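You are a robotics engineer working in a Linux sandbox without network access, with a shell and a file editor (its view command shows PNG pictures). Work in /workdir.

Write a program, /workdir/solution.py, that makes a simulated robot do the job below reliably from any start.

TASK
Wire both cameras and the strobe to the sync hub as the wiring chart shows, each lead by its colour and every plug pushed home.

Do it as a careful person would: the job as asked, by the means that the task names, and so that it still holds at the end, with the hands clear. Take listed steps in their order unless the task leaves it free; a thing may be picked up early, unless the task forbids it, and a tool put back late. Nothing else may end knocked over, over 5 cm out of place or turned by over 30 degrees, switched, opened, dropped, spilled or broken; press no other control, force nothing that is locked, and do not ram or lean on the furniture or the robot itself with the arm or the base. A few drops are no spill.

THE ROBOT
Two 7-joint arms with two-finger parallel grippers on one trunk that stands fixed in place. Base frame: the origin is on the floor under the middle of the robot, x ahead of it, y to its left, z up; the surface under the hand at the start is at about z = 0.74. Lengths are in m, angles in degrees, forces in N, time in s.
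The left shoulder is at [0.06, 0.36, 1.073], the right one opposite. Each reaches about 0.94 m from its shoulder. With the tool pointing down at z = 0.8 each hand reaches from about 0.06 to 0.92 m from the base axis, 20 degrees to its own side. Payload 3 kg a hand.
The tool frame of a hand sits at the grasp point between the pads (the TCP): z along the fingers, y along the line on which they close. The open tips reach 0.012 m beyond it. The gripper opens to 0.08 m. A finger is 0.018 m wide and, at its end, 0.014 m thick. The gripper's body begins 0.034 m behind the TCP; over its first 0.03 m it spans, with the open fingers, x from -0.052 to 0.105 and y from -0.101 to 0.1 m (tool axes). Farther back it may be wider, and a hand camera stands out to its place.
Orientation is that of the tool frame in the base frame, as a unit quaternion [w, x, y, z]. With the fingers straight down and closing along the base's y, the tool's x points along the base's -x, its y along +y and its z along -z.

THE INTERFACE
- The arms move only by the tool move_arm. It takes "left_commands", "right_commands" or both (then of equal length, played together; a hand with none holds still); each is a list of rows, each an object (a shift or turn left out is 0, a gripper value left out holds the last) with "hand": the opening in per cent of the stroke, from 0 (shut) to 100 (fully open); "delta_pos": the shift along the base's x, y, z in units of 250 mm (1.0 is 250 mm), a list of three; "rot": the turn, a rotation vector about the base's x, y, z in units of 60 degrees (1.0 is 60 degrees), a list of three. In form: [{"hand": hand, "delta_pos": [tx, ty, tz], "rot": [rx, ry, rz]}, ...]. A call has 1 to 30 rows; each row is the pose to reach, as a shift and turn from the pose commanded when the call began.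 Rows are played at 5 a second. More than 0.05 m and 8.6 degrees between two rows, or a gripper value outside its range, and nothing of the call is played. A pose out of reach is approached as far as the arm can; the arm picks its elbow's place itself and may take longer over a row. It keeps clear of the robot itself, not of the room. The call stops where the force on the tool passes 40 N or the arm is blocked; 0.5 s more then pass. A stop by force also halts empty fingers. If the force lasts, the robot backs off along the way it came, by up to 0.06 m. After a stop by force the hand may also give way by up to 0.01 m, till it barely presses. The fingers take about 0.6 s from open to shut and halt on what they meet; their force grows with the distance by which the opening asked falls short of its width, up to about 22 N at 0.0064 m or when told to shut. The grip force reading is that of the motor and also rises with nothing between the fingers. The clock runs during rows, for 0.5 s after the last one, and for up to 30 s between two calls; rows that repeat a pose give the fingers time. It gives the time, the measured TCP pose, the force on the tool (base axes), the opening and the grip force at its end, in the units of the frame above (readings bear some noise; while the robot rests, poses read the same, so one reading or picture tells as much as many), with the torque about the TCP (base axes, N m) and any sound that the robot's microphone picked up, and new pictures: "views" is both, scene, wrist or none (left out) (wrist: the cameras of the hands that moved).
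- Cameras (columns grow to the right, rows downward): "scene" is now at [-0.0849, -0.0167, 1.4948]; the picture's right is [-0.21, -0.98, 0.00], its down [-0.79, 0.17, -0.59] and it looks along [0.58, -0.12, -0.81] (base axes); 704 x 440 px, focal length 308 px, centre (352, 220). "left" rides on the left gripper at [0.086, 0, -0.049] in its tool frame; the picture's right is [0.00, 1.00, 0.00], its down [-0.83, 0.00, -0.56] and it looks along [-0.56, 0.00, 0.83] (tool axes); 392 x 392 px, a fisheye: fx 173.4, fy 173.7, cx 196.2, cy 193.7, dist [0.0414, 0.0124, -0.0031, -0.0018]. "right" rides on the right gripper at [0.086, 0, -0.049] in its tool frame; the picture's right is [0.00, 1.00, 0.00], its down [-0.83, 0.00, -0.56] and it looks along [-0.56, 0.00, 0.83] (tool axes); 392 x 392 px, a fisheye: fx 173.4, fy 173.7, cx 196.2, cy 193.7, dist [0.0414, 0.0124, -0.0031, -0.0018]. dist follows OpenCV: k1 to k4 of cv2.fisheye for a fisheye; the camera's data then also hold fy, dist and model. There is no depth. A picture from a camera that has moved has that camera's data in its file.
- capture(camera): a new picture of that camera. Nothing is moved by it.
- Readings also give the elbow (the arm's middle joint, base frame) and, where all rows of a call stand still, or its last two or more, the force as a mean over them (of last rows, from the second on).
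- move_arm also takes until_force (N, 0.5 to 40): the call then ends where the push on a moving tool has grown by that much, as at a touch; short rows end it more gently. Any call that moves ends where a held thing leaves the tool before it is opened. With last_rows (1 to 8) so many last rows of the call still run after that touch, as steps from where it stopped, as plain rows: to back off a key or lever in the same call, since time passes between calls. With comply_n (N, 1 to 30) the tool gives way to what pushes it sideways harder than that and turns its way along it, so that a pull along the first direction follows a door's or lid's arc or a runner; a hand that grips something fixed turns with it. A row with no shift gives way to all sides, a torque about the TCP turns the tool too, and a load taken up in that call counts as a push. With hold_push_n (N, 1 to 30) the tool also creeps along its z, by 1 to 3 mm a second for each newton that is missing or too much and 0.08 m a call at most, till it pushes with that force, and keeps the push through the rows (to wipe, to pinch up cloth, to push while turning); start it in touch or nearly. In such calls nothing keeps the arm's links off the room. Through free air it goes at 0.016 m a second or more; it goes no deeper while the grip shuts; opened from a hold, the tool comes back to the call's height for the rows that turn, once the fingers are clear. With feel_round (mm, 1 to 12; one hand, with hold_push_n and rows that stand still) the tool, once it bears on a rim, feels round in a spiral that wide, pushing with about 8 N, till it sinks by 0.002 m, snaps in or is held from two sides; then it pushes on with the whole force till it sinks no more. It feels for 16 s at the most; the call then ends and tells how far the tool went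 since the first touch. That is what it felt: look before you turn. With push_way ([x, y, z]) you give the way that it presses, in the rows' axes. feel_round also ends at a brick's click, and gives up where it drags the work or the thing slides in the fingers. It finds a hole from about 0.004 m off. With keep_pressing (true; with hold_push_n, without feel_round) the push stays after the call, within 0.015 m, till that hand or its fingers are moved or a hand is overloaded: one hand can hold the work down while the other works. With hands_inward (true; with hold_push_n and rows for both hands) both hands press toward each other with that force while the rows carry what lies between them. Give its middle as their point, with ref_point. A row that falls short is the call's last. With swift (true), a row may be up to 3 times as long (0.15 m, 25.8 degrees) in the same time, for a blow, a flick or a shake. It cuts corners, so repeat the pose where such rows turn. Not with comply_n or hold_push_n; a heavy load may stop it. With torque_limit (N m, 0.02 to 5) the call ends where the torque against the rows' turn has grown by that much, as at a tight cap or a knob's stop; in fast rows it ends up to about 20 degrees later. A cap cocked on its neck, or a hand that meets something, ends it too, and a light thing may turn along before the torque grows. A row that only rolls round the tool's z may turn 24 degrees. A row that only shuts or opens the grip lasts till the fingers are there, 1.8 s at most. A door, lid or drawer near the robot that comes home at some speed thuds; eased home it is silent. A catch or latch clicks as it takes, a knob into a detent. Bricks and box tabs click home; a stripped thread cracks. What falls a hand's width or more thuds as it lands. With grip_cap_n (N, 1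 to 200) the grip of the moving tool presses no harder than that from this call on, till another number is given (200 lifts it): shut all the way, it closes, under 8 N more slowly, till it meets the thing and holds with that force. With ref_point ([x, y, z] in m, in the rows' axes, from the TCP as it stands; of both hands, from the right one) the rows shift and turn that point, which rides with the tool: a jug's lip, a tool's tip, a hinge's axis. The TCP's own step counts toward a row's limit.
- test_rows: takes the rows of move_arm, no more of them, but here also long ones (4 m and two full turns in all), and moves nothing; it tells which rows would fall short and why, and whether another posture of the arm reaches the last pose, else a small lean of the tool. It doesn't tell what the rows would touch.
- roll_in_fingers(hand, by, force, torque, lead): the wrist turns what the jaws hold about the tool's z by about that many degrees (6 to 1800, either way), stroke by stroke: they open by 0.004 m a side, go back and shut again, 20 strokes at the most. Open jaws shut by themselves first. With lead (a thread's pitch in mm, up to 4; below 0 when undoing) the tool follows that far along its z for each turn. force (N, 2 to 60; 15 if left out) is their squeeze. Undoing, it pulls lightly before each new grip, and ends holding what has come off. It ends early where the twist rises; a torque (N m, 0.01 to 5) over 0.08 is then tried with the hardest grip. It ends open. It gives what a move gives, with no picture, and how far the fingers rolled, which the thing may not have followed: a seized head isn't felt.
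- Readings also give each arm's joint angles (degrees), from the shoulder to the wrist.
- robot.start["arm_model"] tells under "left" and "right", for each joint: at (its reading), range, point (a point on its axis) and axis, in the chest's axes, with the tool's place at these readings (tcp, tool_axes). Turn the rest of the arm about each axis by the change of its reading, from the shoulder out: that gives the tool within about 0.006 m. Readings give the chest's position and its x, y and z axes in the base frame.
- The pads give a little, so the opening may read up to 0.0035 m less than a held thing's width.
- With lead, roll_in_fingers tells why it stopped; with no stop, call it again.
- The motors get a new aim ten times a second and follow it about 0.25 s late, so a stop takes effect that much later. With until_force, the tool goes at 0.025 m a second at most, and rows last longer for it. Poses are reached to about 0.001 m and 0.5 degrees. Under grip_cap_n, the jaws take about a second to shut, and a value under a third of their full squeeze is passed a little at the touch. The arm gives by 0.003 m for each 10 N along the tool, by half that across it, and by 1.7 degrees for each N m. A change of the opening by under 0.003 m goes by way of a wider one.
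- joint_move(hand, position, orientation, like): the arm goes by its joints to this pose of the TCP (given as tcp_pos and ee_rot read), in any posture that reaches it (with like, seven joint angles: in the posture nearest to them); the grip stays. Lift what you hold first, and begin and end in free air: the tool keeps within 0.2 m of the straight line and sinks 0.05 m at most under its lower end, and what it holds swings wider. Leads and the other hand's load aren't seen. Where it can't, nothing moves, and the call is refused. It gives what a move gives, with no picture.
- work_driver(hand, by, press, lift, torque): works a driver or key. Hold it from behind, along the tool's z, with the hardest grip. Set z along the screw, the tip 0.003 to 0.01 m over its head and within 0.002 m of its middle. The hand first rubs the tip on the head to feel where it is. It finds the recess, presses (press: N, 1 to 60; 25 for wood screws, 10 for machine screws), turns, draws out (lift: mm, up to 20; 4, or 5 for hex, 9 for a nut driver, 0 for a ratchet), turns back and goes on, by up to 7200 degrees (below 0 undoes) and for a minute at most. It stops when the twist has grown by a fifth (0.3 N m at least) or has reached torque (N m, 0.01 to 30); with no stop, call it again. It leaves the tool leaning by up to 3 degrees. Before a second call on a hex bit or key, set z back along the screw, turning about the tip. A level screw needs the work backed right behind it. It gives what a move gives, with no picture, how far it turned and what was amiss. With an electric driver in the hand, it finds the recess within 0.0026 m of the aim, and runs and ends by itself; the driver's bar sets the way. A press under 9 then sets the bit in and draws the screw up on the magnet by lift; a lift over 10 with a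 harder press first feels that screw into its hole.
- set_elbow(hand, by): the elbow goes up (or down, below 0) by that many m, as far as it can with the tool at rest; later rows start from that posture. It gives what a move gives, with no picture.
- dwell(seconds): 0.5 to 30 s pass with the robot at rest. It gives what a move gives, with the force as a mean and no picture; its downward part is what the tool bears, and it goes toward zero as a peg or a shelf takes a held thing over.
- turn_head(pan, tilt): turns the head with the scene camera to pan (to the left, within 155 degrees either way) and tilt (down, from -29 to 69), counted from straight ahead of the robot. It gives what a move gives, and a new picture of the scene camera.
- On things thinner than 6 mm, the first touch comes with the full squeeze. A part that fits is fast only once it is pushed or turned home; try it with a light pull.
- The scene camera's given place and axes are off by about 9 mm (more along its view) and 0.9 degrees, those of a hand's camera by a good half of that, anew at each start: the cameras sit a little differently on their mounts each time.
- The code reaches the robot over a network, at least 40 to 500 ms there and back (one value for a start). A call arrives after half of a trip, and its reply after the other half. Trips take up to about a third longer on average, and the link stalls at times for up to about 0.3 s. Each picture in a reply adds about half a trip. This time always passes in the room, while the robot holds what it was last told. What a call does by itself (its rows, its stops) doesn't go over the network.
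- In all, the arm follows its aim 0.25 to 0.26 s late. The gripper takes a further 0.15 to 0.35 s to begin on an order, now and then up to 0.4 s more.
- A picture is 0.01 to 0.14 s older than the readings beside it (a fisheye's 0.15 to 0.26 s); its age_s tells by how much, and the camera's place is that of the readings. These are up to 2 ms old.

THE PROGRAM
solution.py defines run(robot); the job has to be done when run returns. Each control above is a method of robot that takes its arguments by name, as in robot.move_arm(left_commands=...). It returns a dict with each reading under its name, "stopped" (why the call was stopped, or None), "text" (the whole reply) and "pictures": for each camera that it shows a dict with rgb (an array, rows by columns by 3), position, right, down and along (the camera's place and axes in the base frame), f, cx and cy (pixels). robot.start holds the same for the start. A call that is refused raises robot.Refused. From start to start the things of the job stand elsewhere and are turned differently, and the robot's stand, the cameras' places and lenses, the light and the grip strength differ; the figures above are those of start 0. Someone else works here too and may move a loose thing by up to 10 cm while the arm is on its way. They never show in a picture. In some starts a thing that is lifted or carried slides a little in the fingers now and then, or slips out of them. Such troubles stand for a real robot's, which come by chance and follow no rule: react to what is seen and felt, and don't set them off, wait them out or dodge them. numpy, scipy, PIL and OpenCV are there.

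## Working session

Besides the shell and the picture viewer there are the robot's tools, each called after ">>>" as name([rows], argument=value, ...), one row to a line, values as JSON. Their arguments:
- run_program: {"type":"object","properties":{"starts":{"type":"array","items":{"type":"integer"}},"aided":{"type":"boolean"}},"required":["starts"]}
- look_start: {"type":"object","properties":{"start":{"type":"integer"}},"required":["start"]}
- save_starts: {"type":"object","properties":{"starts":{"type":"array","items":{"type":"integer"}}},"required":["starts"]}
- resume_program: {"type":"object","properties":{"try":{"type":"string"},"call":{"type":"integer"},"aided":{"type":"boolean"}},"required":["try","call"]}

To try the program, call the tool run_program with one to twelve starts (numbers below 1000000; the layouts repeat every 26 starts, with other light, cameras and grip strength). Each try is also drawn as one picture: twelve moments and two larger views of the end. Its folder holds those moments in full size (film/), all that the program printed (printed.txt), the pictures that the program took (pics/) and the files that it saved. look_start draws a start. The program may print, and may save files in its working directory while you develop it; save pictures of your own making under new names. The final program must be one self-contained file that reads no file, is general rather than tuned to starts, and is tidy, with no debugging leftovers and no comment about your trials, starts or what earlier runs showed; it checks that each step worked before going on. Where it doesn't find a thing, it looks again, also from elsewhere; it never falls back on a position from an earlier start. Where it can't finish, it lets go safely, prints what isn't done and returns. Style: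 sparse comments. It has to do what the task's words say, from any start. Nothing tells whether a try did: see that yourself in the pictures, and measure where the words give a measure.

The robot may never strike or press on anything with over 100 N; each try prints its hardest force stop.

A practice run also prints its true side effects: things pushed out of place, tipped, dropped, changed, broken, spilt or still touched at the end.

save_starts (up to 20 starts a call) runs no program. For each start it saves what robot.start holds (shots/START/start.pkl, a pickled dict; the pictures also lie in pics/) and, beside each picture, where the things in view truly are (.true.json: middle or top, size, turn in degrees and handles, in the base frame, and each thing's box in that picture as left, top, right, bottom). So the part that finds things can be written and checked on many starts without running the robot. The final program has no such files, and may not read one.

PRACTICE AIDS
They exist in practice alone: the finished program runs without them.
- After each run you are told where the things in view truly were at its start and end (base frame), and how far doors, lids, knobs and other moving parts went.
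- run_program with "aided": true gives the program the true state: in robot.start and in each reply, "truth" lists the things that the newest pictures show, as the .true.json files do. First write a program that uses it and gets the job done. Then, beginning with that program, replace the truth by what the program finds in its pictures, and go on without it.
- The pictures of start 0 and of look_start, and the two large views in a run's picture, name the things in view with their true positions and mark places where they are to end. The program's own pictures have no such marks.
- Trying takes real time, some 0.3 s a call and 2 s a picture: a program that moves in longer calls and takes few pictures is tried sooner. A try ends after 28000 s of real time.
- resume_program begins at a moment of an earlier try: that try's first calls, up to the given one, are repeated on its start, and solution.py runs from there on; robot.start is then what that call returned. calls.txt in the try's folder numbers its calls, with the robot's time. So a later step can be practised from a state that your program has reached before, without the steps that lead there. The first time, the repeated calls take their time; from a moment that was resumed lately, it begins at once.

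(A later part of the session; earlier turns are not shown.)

```bash
cd /workdir && cat src/c_leads.py
```

```text
# Seeing the leads

class Plug(namedtuple("Plug", "colour point heading pitch score", defaults=(0.0, 1.0))):
    """point is the middle of the plug's body; pitch is positive with the tip up."""

    @property
    def axes(self):
        return turn(Z, self.heading) @ turn(Y, -self.pitch)


def support(points):
    """The height of the bench or device under points."""
    x, y = points[..., 0], points[..., 1]
    in_row = (x > -0.002) & (x < DEVICE_DEPTH)
    return DEVICE_HEIGHT * in_row * sum((y > start - 0.003) & (y < end + 0.003) for start, end in DEVICES)


def colour_shares(rgb, grey):
    """How much of each lead's colour the pixels hold, given the picture's neutral colour; white is left at 0."""
    level = rgb / grey
    chroma = level / (level.mean(axis=-1, keepdims=True) + 0.02)
    u, v = chroma @ [2, -1, -1] / 6 ** 0.5, chroma @ [0, 1, -1] / 2 ** 0.5
    hue, saturation = np.degrees(np.arctan2(v, u)), np.hypot(u, v)
    lit = ramp(level.mean(axis=-1), 0.15, 0.3)
    shares = [0 * lit if lead.hue is None else
              ramp(saturation / lead.saturation, 0.15, 0.85) * ramp(np.abs(wrap(hue - lead.hue)), 20, 10) * lit
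              for lead in LEADS.values()]
    return np.stack(shares, axis=-1), saturation


class Sighting:
    """A hand camera's view with the share of each lead's colour in its pixels."""

    def __init__(self, view, tapes=()):
        self.view = view
        rgb = blur(view.picture["rgb"], 0.5)
        bench = grid(np.arange(BENCH_EDGE + 0.01, -0.02, 0.005), np.arange(-0.42, 0.32, 0.005))
        near = view.sees(bench) & (np.linalg.norm(bench - view.position, axis=2) < 0.35)
        if near.sum() < 50:
            raise Trouble("the bench is not in view")
        grey = np.median(view.sample(bench)[near], axis=0)
        self.shares, saturation = colour_shares(rgb, grey)
        self.light = light = (rgb / grey).mean(axis=2)
        around = cv2.medianBlur(np.uint8(np.clip(100 * np.where(light < 0.4, 0.8, light), 0, 255)), 51) / 100
        self.shares[..., list(LEADS).index("white")] = ramp(light / around, 1.08, 1.38) * ramp(saturation, 0.2, 0.1)
        taped = np.zeros(light.shape, np.uint8)
        for y in tapes:
            along = np.linspace(BENCH_EDGE, 0.2, 50)
            border = [[x, y - 0.0085, 0] for x in along] + [[x, y + 0.0085, 0] for x in along[::-1]]
            cv2.fillPoly(taped, [np.int32(8 * view.project(border))], 1, shift=3)
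        self.taped = taped > 0

    def evidence(self, colour):
        """Above 0 where a plug of this colour shows, about 0 where it could be hidden, else below."""
        own = self.shares[..., list(LEADS).index(colour)]
        evidence = own - 0.5 + 0.4 * np.minimum(self.shares.sum(axis=2) - own, 1)
        return np.where(self.taped & (colour == "yellow"), 0, evidence)


@lru_cache(maxsize=None)
def plug_patterns(colour):
    """For every 10 degrees, 2 mm filters for a thick patch with a cable behind it and nothing ahead."""
    half = 500 * LEADS[colour].width
    zones = [(1.0, -14, 14, 2.5, half), (-0.5, -14, 14, half + 3, half + 8), (-0.4, 17, 29, 0, half),
             (-0.4, -34, -19, 5.5, 10), (0.35, -34, -16, 0, 2.5)]
    offsets = grid(*2 * [np.arange(-36.75, 37, 0.5)])
    patterns = []
    for heading in range(0, 360, 10):
        along, across = offsets @ direction(heading), np.abs(offsets @ direction(heading + 90))
        masks = [(weight, (along > a) & (along < b) & (across > c) & (across < d)) for weight, a, b, c, d in zones]
        fine = sum(weight * mask / mask.sum() for weight, mask in masks)
        patterns.append(np.float32(fine.reshape(37, 4, 37, 4).sum(axis=(1, 3))))
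    return patterns


class Map:
    """The leads' colours on a level millimetre grid, each point from the nearest sighting."""

    def __init__(self, sightings, low=(-0.34, -0.5), high=(0.03, 0.39), height=0.006):
        self.low, self.height = np.array(low[:2]), height
        self.points = grid(np.arange(low[0], high[0], 0.001), np.arange(low[1], high[1], 0.001), height)
        x, y, _ = self.points.transpose(2, 0, 1)
        shares, taped, nearest = np.zeros(x.shape + (len(LEADS),), np.float32), 0 * x, np.inf + x
        for sighting in sightings:
            view = sighting.view
            distance = np.where(view.sees(self.points), np.linalg.norm(self.points - view.position, axis=2), np.inf)
            better, nearest = distance < nearest, np.minimum(distance, nearest)
            for index in range(len(LEADS)):
                shares[better, index] = view.sample(self.points, sighting.shares[..., index])[better]
            taped[better] = view.sample(self.points, sighting.taped)[better]
        shares[(support(self.points) > 0) != (height > DEVICE_HEIGHT)] = 0
        self.layers = dict(zip(LEADS, shares.transpose(2, 0, 1).copy()))
        self.layers["white"][x < BENCH_EDGE + 0.006] = 0
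        if taped.any():
            beside = ndimage.distance_transform_edt(taped > 0, return_distances=False, return_indices=True)
            self.layers["yellow"] = self.layers["yellow"][tuple(beside)]

    def add_tips(self, plugs):
        """Draw the plugs' metal tips, which have no colour, on a layer of their own."""
        self.layers["tips"] = np.zeros(self.points.shape[:2], np.float32)
        for plug in plugs:
            lead = LEADS[plug.colour]
            ends = plug.point + np.outer([PLUG_BODY / 2 + 0.003, PLUG_BODY / 2 + lead.tip], direction(plug.heading))
            start, end = np.int32((ends[:, :2] - self.low) / 0.001)[:, ::-1].tolist()
            cv2.line(self.layers["tips"], start, end, 1, round(700 * lead.width))

    def read(self, points, colours):
        """The share of any of these layers at points."""
        cells = np.moveaxis((np.asarray(points)[..., :2] - self.low) / 0.001, -1, 0)
        shares = [ndimage.map_coordinates(self.layers[colour], cells, order=1) for colour in colours]
        return np.minimum(sum(shares, 0 * cells[0]), 1)

    def tapes(self):
        """The y of yellow lines that cross the whole bench."""
        on_bench = (self.points[:, 0, 0] > BENCH_EDGE + 0.03) & (self.points[:, 0, 0] < 0)
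        labels, count = ndimage.label(np.percentile(self.layers["yellow"][on_bench], 25, axis=0) > 0.5)
        return [self.points[0, labels == label, 1].mean() for label in range(1, count + 1)]

    def plugs(self, colour, least=0.75):
        """The plugs of a colour, the likeliest first."""
        layer, points = blur(self.layers[colour], 0.6)[::2, ::2], self.points[::2, ::2]
        scores = [cv2.filter2D(layer, -1, pattern, borderType=cv2.BORDER_CONSTANT) for pattern in plug_patterns(colour)]
        best, which = np.max(scores, axis=0), np.argmax(scores, axis=0)
        plugs = []
        while best.max() > least:
            cell = np.unravel_index(best.argmax(), best.shape)
            plugs.append(Plug(colour, points[cell], wrap(10.0 * which[cell]), score=best[cell]))
            best[np.linalg.norm(points - points[cell], axis=2) < 0.035] = 0
        return plugs

    def trace(self, colour, ends):
        """A cable's course in 2 mm steps, from the first of its known ends (none, one or two) to the other end."""
        points, own = self.points[::2, ::2].reshape(-1, 3), blur(self.layers[colour], 1)[::2, ::2]
        shows = np.flatnonzero(own > 0.35)
        if len(shows) < 30:
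            return np.zeros((0, 3))
        covered = np.minimum(blur(sum(self.layers[other] for other in LEADS), 2)[::2, ::2], 0.5)
        toll = 1 / (0.02 + own + 0.3 * covered).ravel()
        first, second, length = grid_edges(own.shape)
        graph = sparse.csr_array((length * (toll[first] + toll[second]) / 2, (first, second)), shape=2 * [own.size])

        def spread(source):
            tolls, previous = sparse.csgraph.dijkstra(graph, directed=False, indices=source, return_predecessors=True)
            return shows[np.argmax(tolls[shows] * (tolls[shows] < 600))], previous

        cells = [shows[np.linalg.norm(points[shows, :2] - end[:2], axis=1).argmin()] for end in ends]
        cells = cells or [spread(own.argmax())[0]]
        farthest, previous = spread(cells[0])
        course = [cells[1] if len(cells) > 1 else farthest]
        while course[-1] != cells[0]:
            course.append(previous[course[-1]])
        return ndimage.gaussian_filter1d(points[course[::-1]], 2, axis=0, mode="nearest")

    def lies_under(self, courses, colour, other):
        """Whether a cable is the one that is lost to sight where it meets another."""
        if min(len(courses[colour]), len(courses[other])) < 10:
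            return False
        gaps = cdist(courses[colour], courses[other])
        shares = [self.read(courses[name], [name]) for name in (colour, other)]
        shares = [share / (np.median(share) + 0.01) for share in shares]
        meetings, count = ndimage.label(gaps < 0.006)
        for rows, columns in ndimage.find_objects(meetings, count):
            if shares[0][rows].min() < min(shares[1][columns].min() - 0.1, 0.45):
                return True
        return False


@lru_cache(maxsize=None)
def grid_edges(shape):
    """The pairs of neighbouring cells in a grid and their distances."""
    cells = np.arange(np.prod(shape)).reshape(shape)
    pairs = [(cells[:, :-1], cells[:, 1:], 1), (cells[:-1], cells[1:], 1),
             (cells[:-1, :-1], cells[1:, 1:], 2 ** 0.5), (cells[:-1, 1:], cells[1:, :-1], 2 ** 0.5)]
    edges = [(a.ravel(), b.ravel(), np.full(a.size, length)) for a, b, length in pairs]
    return [np.concatenate(column) for column in zip(*edges)]


def plug_outline(plug):
    """Corners of the plug's body and of its strain relief."""
    lead = LEADS[plug.colour]
    circle = np.array([direction(angle)[:2] for angle in range(0, 360, 30)])
    section = circle if lead.width == lead.height else np.array(list(product((-1, 1), repeat=2)))
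    parts = [(section * [lead.width, lead.height] / 2, PLUG_BODY / 2), (circle * 0.0035, -PLUG_BODY / 2 - PLUG_RELIEF)]
    return [plug.point + np.array([[x, *corner] for x in (-PLUG_BODY / 2, end) for corner in ring]) @ plug.axes.T
            for ring, end in parts]


def fit_plug(guess, sightings):
    """Fit a plug's outline to several sightings. Its score is how well the outline is filled."""
    zoom, size = 3, 45
    crops = []
    for sighting in sightings:
        middle = sighting.view.project(guess.point)
        crop = cv2.getRectSubPix(np.float32(sighting.evidence(guess.colour)), (2 * size + 1, 2 * size + 1), tuple(middle))
        crops.append((sighting.view, middle - size - 0.5, cv2.resize(crop, None, fx=zoom, fy=zoom)))

    def posed(change):
        return guess._replace(point=guess.point + change[:3] / 1000, heading=guess.heading + 2 * change[3],
                              pitch=guess.pitch + 2 * change[4])

    def filling(plug):
        parts, means = plug_outline(plug), []
        for view, corner, crop in crops:
            mask = np.zeros(crop.shape, np.uint8)
            for part in parts:
                hull = cv2.convexHull(np.int32(16 * (zoom * (view.project(part) - corner) - 0.5)))
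                cv2.fillConvexPoly(mask, hull, 255, shift=4)
            means.append(cv2.mean(crop, mask)[0] * cv2.countNonZero(mask))
        return sum(means)

    def cost(change):
        plug = posed(change)
        gap = 1000 * (plug_outline(plug)[0][:, 2].min() - floor)
        return -filling(plug) / area + 0.01 * min(gap, 0) ** 2 + 0.001 * min(abs(gap), 3) + 0.0003 * abs(plug.pitch)

    area = sum(zoom ** 2 * cv2.contourArea(cv2.convexHull(np.float32(view.project(part))))
               for view, _, _ in crops for part in plug_outline(guess))
    floor, change = support(guess.point) * (guess.point[2] > DEVICE_HEIGHT), np.zeros(5)
    for stride in (3, 1.5):
        simplex = change + np.vstack([np.zeros(5), stride * np.eye(5)])
        change = minimize(cost, change, method="Nelder-Mead",
                          options={"initial_simplex": simplex, "xatol": 0.1, "fatol": 0.001}).x
    return posed(change)._replace(score=0.5 + filling(posed(change)) / area)


def sight_plug(expected, sightings, radius=0.05):
    """Find a plug again in close views from two sides and measure its pose."""
    crossing, target, headings = np.zeros((3, 3)), np.zeros(3), []
    for sighting in sightings:
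        reach = radius + 0.04
        nearby = Map([sighting], expected.point - reach, expected.point + reach, expected.point[2])
        found = [plug for plug in nearby.plugs(expected.colour, 0.6)
                 if np.linalg.norm(plug.point - expected.point) < radius]
        if not found:
            raise Trouble(f"the {expected.colour} plug is not where it seemed to be")
        ray = found[0].point - sighting.view.position
        across = np.eye(3) - np.outer(ray, ray) / (ray @ ray)
        crossing, target = crossing + across, target + across @ found[0].point
        headings.append((found[0].score, found[0].heading))
    point = np.linalg.solve(crossing, target)
    point[2] = max(point[2], LEADS[expected.colour].height / 2)
    plug = fit_plug(Plug(expected.colour, point, max(headings)[1]), sightings)
    if plug.score < 0.65:
        raise Trouble(f"the {expected.colour} plug is not clearly seen")
    return plug


def socket_plug(colour, y):
    return Plug(colour, np.array([-PLUG_BODY / 2, y, SOCKET_HEIGHT]), 0.0)


def nearest_sighting(point, sightings):
    return min(sightings, key=lambda sighting: np.linalg.norm(sighting.view.position - point))


def shows_in_socket(colour, y, sightings):
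    """Whether a plug of this colour is seen in the socket at y."""
    def strip(image, offset):
        points = grid(np.linspace(-0.026, -0.006, 8), y + offset + np.linspace(-0.003, 0.003, 3), SOCKET_HEIGHT + 0.003)
        return sighting.view.sample(points, image).mean()

    sighting = nearest_sighting(socket_plug(colour, y).point, sightings)
    if colour == "white":
        return strip(sighting.light, 0) > 1.5 * max(strip(sighting.light, offset) for offset in (-0.016, 0.016))
    return strip(sighting.shares[..., list(LEADS).index(colour)], 0) > 0.25


def lines_up(point, other, sightings):
    """Whether two points show at about the same place."""
    view = nearest_sighting(point, sightings).view
    return np.linalg.norm(view.project(point) - view.project(other)) < 12


def read_chart(picture, frame):
    """Each lead's sockets. The chart behind the devices draws them in their order, camera A on the left."""
    view = View(picture, frame)
    grey = np.median(view.sample(grid(np.linspace(-0.28, -0.02, 30), np.linspace(-0.4, 0.3, 60))), axis=(0, 1))
    board = face_grid(0, 0.13, 0.42, 0.11, 0.001) + 0.22 * X
    rgb = view.sample(board)
    paper = ndimage.grey_closing((rgb / grey).mean(axis=2), size=21) > 1.15
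    level = rgb / grey
    shares, _ = colour_shares(level ** 2 / (level.mean(axis=2, keepdims=True) + 1e-6), 1)
    places = {}
    for index, colour in enumerate(LEADS):
        ink = paper & (shares[..., index] > 0.3)
        places[colour] = np.median(board[ink][:, 1]) if ink.sum() > 100 else None
    sockets = {"white": LINKS["lamp"]}
    for kind, pair in (("data", ["red", "blue"]), ("sync", ["yellow", "green"])):
        if any(places[colour] is None for colour in pair):
            raise Trouble("the wiring chart cannot be read")
        right, left = sorted(pair, key=places.get)
        sockets.update({left: LINKS[f"{kind} A"], right: LINKS[f"{kind} B"]})
    return sockets
```

```bash
cd /workdir && cat src/d_arms.py src/e_hand.py
```

```text
# Moving the arms

Pose = namedtuple("Pose", "point axes")


def hand_pose(point, yaw, tilt=0.0):
    """Fingers down and leaning toward yaw by tilt, the hand's camera on the side away from yaw."""
    return Pose(np.array(point, float), turn(Z, yaw) @ turn(Y, -tilt) @ np.diag([-1.0, 1.0, -1.0]))


def shifted(pose, by):
    return Pose(pose.point + by, pose.axes)


def turn_between(start, end):
    return Rotation.from_matrix(end @ start.T).as_rotvec()


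def interpolate(start, poses, step, angle):
    """Poses from start through the given ones, at most step (m) and angle (degrees) apart."""
    path = []
    for end in poses:
        shift, spin = end.point - start.point, turn_between(start.axes, end.axes)
        count = int(max(np.linalg.norm(shift) / step, np.degrees(np.linalg.norm(spin)) / angle)) + 1
        for share in np.arange(1, count + 1) / count:
            path.append(Pose(start.point + share * shift, Rotation.from_rotvec(share * spin).as_matrix() @ start.axes))
        start = end
    return path


class Linkage:
    """One arm's kinematics in the base frame."""

    def __init__(self, start, side):
        model = start["arm_model"][side]
        chest, origin = np.array(start["chest axes"]).T, np.array(start["chest position"])
        self.zero = np.array(model["at"])
        self.low, self.high = np.array(model["range"]).T
        self.points = np.array(model["point"]) @ chest.T + origin
        self.axes = np.array(model["axis"]) @ chest.T
        self.axes /= np.linalg.norm(self.axes, axis=1, keepdims=True)
        self.tool = Pose(chest @ model["tcp"] + origin, chest @ np.array(model["tool_axes"]).T)

    def forward(self, joints):
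        """The tool's pose, the Jacobian and a point on each joint."""
        turns = Rotation.from_rotvec(self.axes * np.radians(joints - self.zero)[:, None]).as_matrix()
        spin, shift, points, axes = np.eye(3), np.zeros(3), np.zeros((7, 3)), np.zeros((7, 3))
        for i in range(7):
            points[i], axes[i] = spin @ self.points[i] + shift, spin @ self.axes[i]
            spin = spin @ turns[i]
            shift = points[i] - spin @ self.points[i]
        tool = Pose(spin @ self.tool.point + shift, spin @ self.tool.axes)
        return tool, np.hstack([np.cross(axes, tool.point - points), axes]).T, points

    def solve(self, pose, joints, rounds=40, free=np.ones(7)):
        """Joint angles for a pose by the shortest steps of the free joints, or None."""
        for _ in range(rounds):
            tool, jacobian, _ = self.forward(joints)
            error = np.concatenate([pose.point - tool.point, turn_between(tool.axes, pose.axes)])
            if np.linalg.norm(error) < 0.002:
                return joints
            jacobian = jacobian * free
            change = np.degrees(jacobian.T @ np.linalg.solve(jacobian @ jacobian.T + 1e-5 * np.eye(6), error))
            joints = joints + change * min(1, 20 / np.abs(change).max())
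        return None

    def margin(self, joints):
        return min((joints - self.low).min(), (self.high - joints).min())

    def posture(self, pose, swivel=0.0):
        """An elbow-up posture for a pose with the third joint at swivel, or None."""
        reach = pose.point - self.points[0]
        swing = bearing(reach) * np.sign(self.axes[0, 2])
        joints = np.array([swing - 0.8 * swivel, 25, swivel, 120, 0, 35, 0])
        tool = self.forward(joints)[0]
        joints[6] += np.degrees(turn_between(tool.axes, pose.axes) @ self.forward(joints)[1][3:, 6])
        joints = self.solve(pose, joints, free=np.array([1, 1, 0, 1, 1, 1, 1]))
        if joints is not None:
            middle = (self.low[6] + self.high[6]) / 2
            joints[6] = middle + wrap(joints[6] - middle)
        return joints

    def strain(self, joints, poses):
        """How awkward it is to go through poses from a posture; inf where it cannot be done."""
        strain = 0
        for pose in interpolate(poses[0], poses, 0.025, 6):
            after = self.solve(pose, joints, rounds=5)
            if after is None or self.margin(after) < 3 or after[3] < 38:
                return np.inf
            strain += np.sum(((after - joints) / 25) ** 2) + ramp(self.margin(after), 20, 3) + ramp(after[3], 55, 38)
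            joints = after
        return strain


class Arm:
    """One arm with its hand and camera, commanded in the rig's frame."""

    def __init__(self, robot, side):
        self.robot, self.side, self.sign = robot, side, SIDES[side]
        self.linkage = Linkage(robot.start, side)
        self.reading = robot.start
        self.frame = Frame(z=BENCH_HEIGHT)
        self.mount = np.zeros(6)
        self.grip = min(self.opening, STROKE)

    @property
    def pose(self):
        w, *vector = self.reading[self.side + "_ee_rot"]
        axes = Rotation.from_quat([*vector, w]).as_matrix()
        return Pose(self.frame.point(self.reading[self.side + "_tcp_pos"]), self.frame.axes.T @ axes)

    @property
    def opening(self):
        return self.reading[self.side + "_opening"]

    @property
    def force(self):
        return np.array(self.reading[self.side + "_force"]) @ self.frame.axes

    @property
    def joints(self):
        return np.array(self.reading[self.side + "_joint angles"])

    @property
    def heard_snap(self):
        return any(line.startswith("heard") and "snap" in line for line in self.reading["text"].splitlines())

    def in_base(self, pose):
        return Pose(self.frame.origin + self.frame.axes @ pose.point, self.frame.axes @ pose.axes)

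    def rows(self, path):
        start = self.in_base(self.pose)
        return [{"hand": 100 * self.grip / STROKE,
                 "delta_pos": ((pose.point - start.point) / 0.25).tolist(),
                 "rot": (np.degrees(turn_between(start.axes, pose.axes)) / 60).tolist()}
                for pose in map(self.in_base, path)]

    def play(self, path, **options):
        try:
            self.reading = self.robot.move_arm(**{self.side + "_commands": self.rows(path)}, **options)
        except self.robot.Refused as refusal:
            raise Trouble(f"the {self.side} arm cannot move so: {refusal}") from None
        return self.reading["stopped"]

    def move(self, *poses, grip=None, step=0.04, hold=0, **options):
        """Go through poses. With until_force, tells whether the hand met something on the way."""
        self.grip = self.grip if grip is None else grip
        path = interpolate(self.pose, poses or [self.pose], step, 8)
        path += path[-1:] * hold
        for first in range(0, len(path), 30):
            stopped = self.play(path[first:first + 30], **options)
            if stopped and "until_force" in options:
                return True
            if stopped and poses:
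                raise Trouble(f"the {self.side} arm was stopped: {stopped}")
        if poses and np.linalg.norm(self.pose.point - path[-1].point) > 0.008:
            raise Trouble(f"the {self.side} arm fell short")
        return False

    def press(self, rows, **options):
        """Push toward the devices. Tells whether a plug was heard to snap in."""
        self.play([self.pose] * rows, hold_push_n=15, push_way=self.frame.axes[:, 0].tolist(), **options)
        return self.heard_snap

    def jump(self, pose, joints=None):
        """Go to a pose in free air by the joints."""
        goal = self.in_base(pose)
        joints = self.linkage.posture(goal) if joints is None else joints
        if joints is None:
            raise Trouble(f"a pose is beyond the {self.side} arm's reach")
        *vector, w = Rotation.from_matrix(goal.axes).as_quat().tolist()
        try:
            self.reading = self.robot.joint_move(
                hand=self.side, position=goal.point.tolist(), orientation=[w, *vector],
                like=np.clip(joints, self.linkage.low, self.linkage.high).tolist())
        except self.robot.Refused as refusal:
            raise Trouble(f"the {self.side} arm cannot get there: {refusal}") from None
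        if self.reading["stopped"]:
            raise Trouble(f"the {self.side} arm was stopped: {self.reading['stopped']}")

    def plan(self, poses):
        """The least awkward posture at the first pose for going through all of them, and its strain."""
        poses = [self.in_base(pose) for pose in poses]
        choices = [(np.inf, None)]
        if min(self.sign * pose.point[1] for pose in poses) > -0.3:
            for swivel in (0, 25, -25, 50):
                joints = self.linkage.posture(poses[0], swivel)
                if joints is not None:
                    choices.append((self.linkage.strain(joints, poses) + abs(swivel) / 25, joints))
        return min(choices, key=lambda choice: choice[0])

    def look(self):
        return View(self.robot.capture(camera=self.side)["pictures"][self.side], self.frame, self.mount)

    def park(self):
        point = self.frame.point([0.36, 0.54 * self.sign, BENCH_HEIGHT + 0.33])
        if np.linalg.norm(self.pose.point - point) > 0.02:
            self.jump(hand_pose(point, 0))


# Room for the hand

@lru_cache(maxsize=None)
def hand_outline(opening):
    """Points on the hand's bar, on its rear block and camera, and on its fingers, in tool axes."""
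    bar = [[side * (0.016 + 0.25 * (back - 0.034) * (1 - abs(y) / 0.1)), y, -back]
           for side, y, back in product((-1, 1), np.linspace(-0.101, 0.101, 17), (0.034, 0.05, 0.065, 0.08))]
    block = list(product((-0.052, -0.035), (-0.019, 0, 0.019), (-0.048, -0.065, -0.08)))
    camera = list(product(np.linspace(0.03, 0.105, 6), (-0.022, 0.022), (-0.034, -0.06, -0.08)))
    fingers = [[x, side * (opening / 2 + y), z] for x, side, (y, z)
               in product((-0.009, 0.009), (-1, 1), ((0, 0.012), (0.014, 0.012), (0.025, -0.02)))]
    return np.array(bar), np.array(block + camera), np.array(fingers)


def clearance(pose, opening, filled):
    """The hand's distance from the devices, the plugs in the filled sockets and the things beside the rig."""
    def gap(points, boxes):
        near, far, right, left, top = np.array(boxes).T
        x, y, z = points.T[..., None]
        return np.maximum.reduce([near - x, x - far, right - y, y - left, z - top]).min()

    bar, fittings, fingers = (pose.point + points @ pose.axes.T for points in hand_outline(round(opening, 3)))
    boxes = [(0, DEVICE_DEPTH, low, high, DEVICE_HEIGHT) for low, high in DEVICES]
    boxes += [(-PLUG_BODY - PLUG_RELIEF, 0, y - 0.008, y + 0.008, SOCKET_HEIGHT) for y in filled]
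    boxes += [(-1, 1, 0.39, 1, 0.04), (-1, 1, -1, -0.5, 0.02), (0.135, 1, -1, 1, 0.3)]
    row = (0, DEVICE_DEPTH, DEVICES[-1][0] - 0.005, DEVICES[0][1] + 0.005, DEVICE_HEIGHT)
    return min(gap(bar, [*boxes, row]), gap(fittings, boxes), gap(fingers, boxes), fittings[:, 2].min() - 0.014)


def finger_reach(tilt):
    """How far the fingertips' lowest edge lies below the TCP."""
    return 0.012 * np.cos(np.radians(tilt)) + 0.009 * abs(np.sin(np.radians(tilt)))


def patch(pose, along, across):
    """Points under the fingertips' middle, spread along the tool's x and y."""
    offsets = grid(along, across, 0.012).reshape(-1, 3)
    return pose.point + offsets @ pose.axes.T


def finger_prints(pose, opening, play=0.0):
    """Points that the fingertips cover at an opening, and on their way there from play wider."""
    across = opening / 2 + np.linspace(0.001, 0.015 + play / 2, 8)
    return patch(pose, np.linspace(-0.01, 0.01, 6), np.concatenate([across, -across]))


class Grasp(namedtuple("Grasp", "flipped lean offset")):
    """How a hand sits on a plug.

    The hand's camera is over the tip if flipped, else over the cable. The fingers lean toward
    the tip by lean, and offset leads from the plug's middle to the TCP in the plug's axes.
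    """

    def pose(self, plug):
        tilt = self.lean + plug.pitch
        return hand_pose(plug.point + plug.axes @ self.offset, plug.heading + 180 * self.flipped,
                         -tilt if self.flipped else tilt)


def grasps(plug, filled, along=-0.004):
    """The ways in which the hand can take a plug where it lies."""
    lead, found = LEADS[plug.colour], []
    for flipped in (False, True):
        for lean in (6, 13, 2):
            above = finger_reach(lean + plug.pitch) + 0.002 - lead.height / 2
            grasp = Grasp(flipped, lean, np.array([along, 0, above]))
            if clearance(grasp.pose(plug), lead.width + FINGER_PLAY, filled) > 0.003:
                found.append(grasp)
                break
    return found


def close_views(pose):
    """Two hand poses whose camera looks down at a pose's TCP from either side."""
    yaw = bearing(-pose.axes[:, 0])
    middle = pose.point + 0.075 * direction(yaw)
    middle[2] = max(pose.point[2] + 0.07, 0.105)
    poses = [hand_pose(middle + side * direction(yaw + 90), yaw) for side in (-0.035, 0.035)]
    excess = max(0, max(pose.point[0] for pose in poses) - 0.02)
    return [shifted(pose, -excess * X) for pose in poses]


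Pinch = namedtuple("Pinch", "cost pose opening skew index along")


def tip_pose(point, yaw, tilt):
    """The hand with its fingertips' middle over a point and their lowest edge on the bench."""
    pose = hand_pose(point * [1, 1, 0], yaw, tilt)
    return shifted(pose, -0.012 * pose.axes[:, 2] * [1, 1, 0] + finger_reach(tilt) * Z)


def at_height(pose, z):
    return Pose(np.array([*pose.point[:2], z]), pose.axes)


def hover(pose):
    """A pose above the open bench from which to go to another."""
    return hand_pose([min(pose.point[0], -0.11), pose.point[1], 0.16], bearing(-pose.axes[:, 0]))
```

```bash
cd /workdir && cat src/f_layout.py
```

```text
# The leads' layout

SPAN = np.arange(-0.5, 0.39, 0.005)


def obstacles(colour):
    return [layer for layer in (*LEADS, "tips") if layer != colour]


def arc_lengths(course):
    return np.concatenate([[0], np.linalg.norm(np.diff(course, axis=0), axis=1).cumsum()])


def intrusion(points, keep_out):
    """How deep points lie in a zone before the devices, given as its depth along SPAN."""
    depth = np.interp(points[..., 1], SPAN, keep_out)
    return np.clip(depth + points[..., 0], 0, depth)


def distances(points, others):
    """From each point to the nearest of the others, seen from above."""
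    others = np.vstack([np.reshape(others, (-1, 3)), [9, 9, 9]])
    return KDTree(others[:, :2]).query(points[..., :2])[0]


class Layout:
    """Which sockets are filled, where the other plugs lie and how the cables run."""

    def __init__(self, sockets, frame, sightings):
        self.sockets, self.frame = sockets, frame
        self.bench = Map(sightings, height=CABLE / 2)
        self.filled = set()
        self.loose = {colour: [] for colour in LEADS}
        self.courses = {}

    def find_plugs(self, sightings, maps, visited):
        """Add the plugs that show on the maps or in the sockets visited so far. Tells whether all are found."""
        for colour, known in self.loose.items():
            self.filled |= {y for y in self.sockets[colour] if y in visited and shows_in_socket(colour, y, sightings)}
            for layers in maps:
                if len(known) < len(self.vacant(colour)):
                    places = [plug.point for plug in known + self.seated(colour)]
                    known += [plug for plug in layers.plugs(colour)
                              if not any(lines_up(plug.point, place, sightings) for place in places)]
            del known[len(self.vacant(colour)):]
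        return len(self.filled) + len(self.loose_plugs()) == 2 * len(LEADS)

    def trace_cables(self):
        self.bench.add_tips(self.loose_plugs())
        self.courses = {colour: self.bench.trace(colour, self.ends(colour)) for colour in LEADS}

    def vacant(self, colour):
        return [y for y in self.sockets[colour] if y not in self.filled]

    def seated(self, colour):
        return [socket_plug(colour, y) for y in self.sockets[colour] if y in self.filled]

    def loose_plugs(self, but=None):
        return [plug for colour, plugs in self.loose.items() if colour != but for plug in plugs]

    def untouched(self):
        return [colour for colour in LEADS if not self.seated(colour)]

    def anchors(self, colour):
        return [plug.point - 0.025 * X for plug in self.seated(colour)]

    def ends(self, colour):
        return self.anchors(colour) + [plug.point for plug in self.loose[colour]]

    def other_end(self, plug):
        """Where the cable ends that starts at this plug, as far as known."""
        ends = [end for end in self.ends(plug.colour) if np.linalg.norm(end - plug.point) > 0.03]
        return ends[0] if ends else plug.point - LEADS[plug.colour].length * direction(plug.heading)

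    def socket_for(self, plug):
        """The lead's left end goes to its left socket, so that the cable makes a plain loop."""
        vacant = self.vacant(plug.colour)
        return max(vacant) if plug.point[1] > self.other_end(plug)[1] else min(vacant)

    def burden(self, colour):
        """How many loose leads lie across this one."""
        return sum(self.bench.lies_under(self.courses, colour, other) for other in self.untouched() if other != colour)

    def crowding(self, plug):
        """How much of other leads lies on a plug or where the fingers go."""
        across = np.arange(-0.026, 0.0261, 0.002)
        points = plug.point + grid(np.arange(-0.016, 0.0091, 0.002), across) @ plug.axes.T
        cover = np.average(self.bench.read(points, obstacles(plug.colour)).mean(axis=0), weights=0.04 - np.abs(across))
        fingers = plug.point + grid([-0.012, -0.004, 0.004], [-0.022, -0.012, 0.012, 0.022]) @ plug.axes.T
        neighbours = [other.point + along * direction(other.heading)
                      for other in self.loose_plugs(but=plug.colour) for along in (-0.012, 0, 0.012, 0.022)]
        return cover + 0.2 * ramp(distances(fingers, neighbours).min(), 0.012, 0.008)

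    def keep_out(self, coming=None):
        """The zone that the finished loops take up, with that of a lead to come.

        A loose lead in it would get hooked round the loop on the way to its own sockets.
        """
        depth = np.zeros_like(SPAN)
        for colour, course in self.courses.items():
            if len(course) and not self.vacant(colour):
                beside = np.abs(SPAN[:, None] - course[:, 1]) < 0.015
                depth = np.maximum(depth, (beside * (0.008 - course[:, 0])).max(axis=1))
        if coming:
            left, right = self.sockets[coming]
            across = (SPAN - (left + right) / 2) / ((left - right) / 2 + 0.025)
            depth = np.maximum(depth, LOOP_DEPTH * np.sqrt(np.maximum(1 - np.abs(across) ** 3, 0)))
        return depth

    def intruding_part(self, colour, keep_out):
        """The middle of the stretch of a cable that lies in a zone, or None."""
        course = self.courses[colour]
        depths = intrusion(course, keep_out)
        if depths.max(initial=0) < 0.006:
            return None
        stretches, _ = ndimage.label(depths > 0)
        weights = depths * (stretches == stretches[depths.argmax()])
        return course[round(np.average(np.arange(len(course)), weights=weights))]

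    def cramped(self, points):
        """Above 0 where a hand would be too close under its own shoulder and the other cannot reach."""
        x, y, _ = np.moveaxis(self.frame.origin + points @ self.frame.axes.T, -1, 0)
        return ramp(np.hypot(x - SHOULDER[0], np.abs(y) - SHOULDER[1]), 0.35, 0.3) * ramp(np.abs(y), 0.18, 0.25)

    def place_cost(self, colour, points):
        """How poor a place each point is for a plug that is still to be taken."""
        x, y = points[..., 0], points[..., 1]
        cables = np.vstack([course for other, course in self.courses.items() if other != colour])
        plugs = [plug.point for plug in self.loose_plugs(but=colour)]
        cost = ramp(distances(points, cables), 0.035, 0.01) + ramp(distances(points, plugs), 0.05, 0.03)
        cost += 2 * ramp(x, -0.135, -0.06) + 4 * ramp(x, -0.25, -0.29) + 4 * ramp(np.abs(y + 0.05), 0.37, 0.43)
        for anchor in self.anchors(colour):
            cost += 5 * ramp(np.linalg.norm(points - anchor, axis=-1) - LEADS[colour].length, -0.05, -0.01)
        return cost + 2 * self.cramped(points)

    def free_place(self, plug, y):
        """The plug at a good place on the open bench near y."""
        places = grid(np.arange(-0.25, -0.134, 0.005), y + np.arange(-0.06, 0.061, 0.015)).reshape(-1, 3)
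        cost = self.place_cost(plug.colour, places) + 10 * np.abs(places[:, 1] - y) + 3 * np.abs(places[:, 0] + 0.16)
        cost += 30 * intrusion(places, self.keep_out())
        return plug._replace(point=places[cost.argmin()] + LEADS[plug.colour].height / 2 * Z, pitch=0.0)

    def holds(self, colour, spot):
        """Places on a cable's bare, resting part, as (index in its course, way along it from a spot, bearing)."""
        course = self.courses[colour]
        if len(course) < 20:
            return []
        arc = arc_lengths(course)
        ways = np.abs(arc - arc[np.linalg.norm(course - spot, axis=1).argmin()])
        bare = (distances(course, self.ends(colour)) > 0.036) & (distances(course, self.anchors(colour)) > 0.11)
        bare &= self.bench.read(course, [colour]) > 0.3
        return [(i, ways[i], bearing(course[i + 4] - course[i - 4])) for i in range(4, len(course) - 4) if bare[i]]

    def moves(self, colour, index, along, keep_out):
        """Where a cable held at one point could be laid, as (point, turn), the tidiest outcome first."""
        course = self.courses[colour]
        arc, held = arc_lengths(course), course[index]
        samples = np.linspace(0, len(course) - 1, 40).astype(int)
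        follow, course = ramp(np.abs(arc - arc[index]), 0.3, 0.06)[samples, None], course[samples]
        targets = grid(np.arange(-0.27, -0.12, 0.01), held[1] + np.arange(-0.06, 0.061, 0.02), held[2]).reshape(-1, 3)
        cables = np.vstack([other for name, other in self.courses.items() if name != colour])
        plugs = [plug.point for plug in self.loose_plugs(but=colour)]
        found = []
        for spin in (0, wrap(2 * (90 - along)) / 2):
            moved = course + follow * (targets[:, None] + (course - held) @ turn(Z, spin).T - course)
            cost = self.place_cost(colour, moved[:, [-1] if self.anchors(colour) else [0, -1]]).sum(axis=1)
            cost += (follow[:, 0] * 60 * intrusion(moved, keep_out + 0.015 * (keep_out > 0))).max(axis=1)
            cost += ramp(distances(moved, plugs).min(axis=1), 0.03, 0.01)
            cost += 2 * ramp(distances(moved, cables), 0.015, 0.005).mean(axis=1)
            cost += 3 * ramp(moved[..., 0].min(axis=1), -0.26, -0.29) + 2 * self.cramped(targets)
            cost += 3 * np.abs(targets - held) @ [1, 3, 0]
            for anchor in self.anchors(colour):
                cost += 50 * ramp(np.linalg.norm(targets - anchor, axis=1) / arc[index], 0.9, 1.2)
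            found += [(value, target, spin) for value, target in zip(cost, targets)]
        return [move[1:] for move in sorted(found, key=lambda move: move[0])]
```

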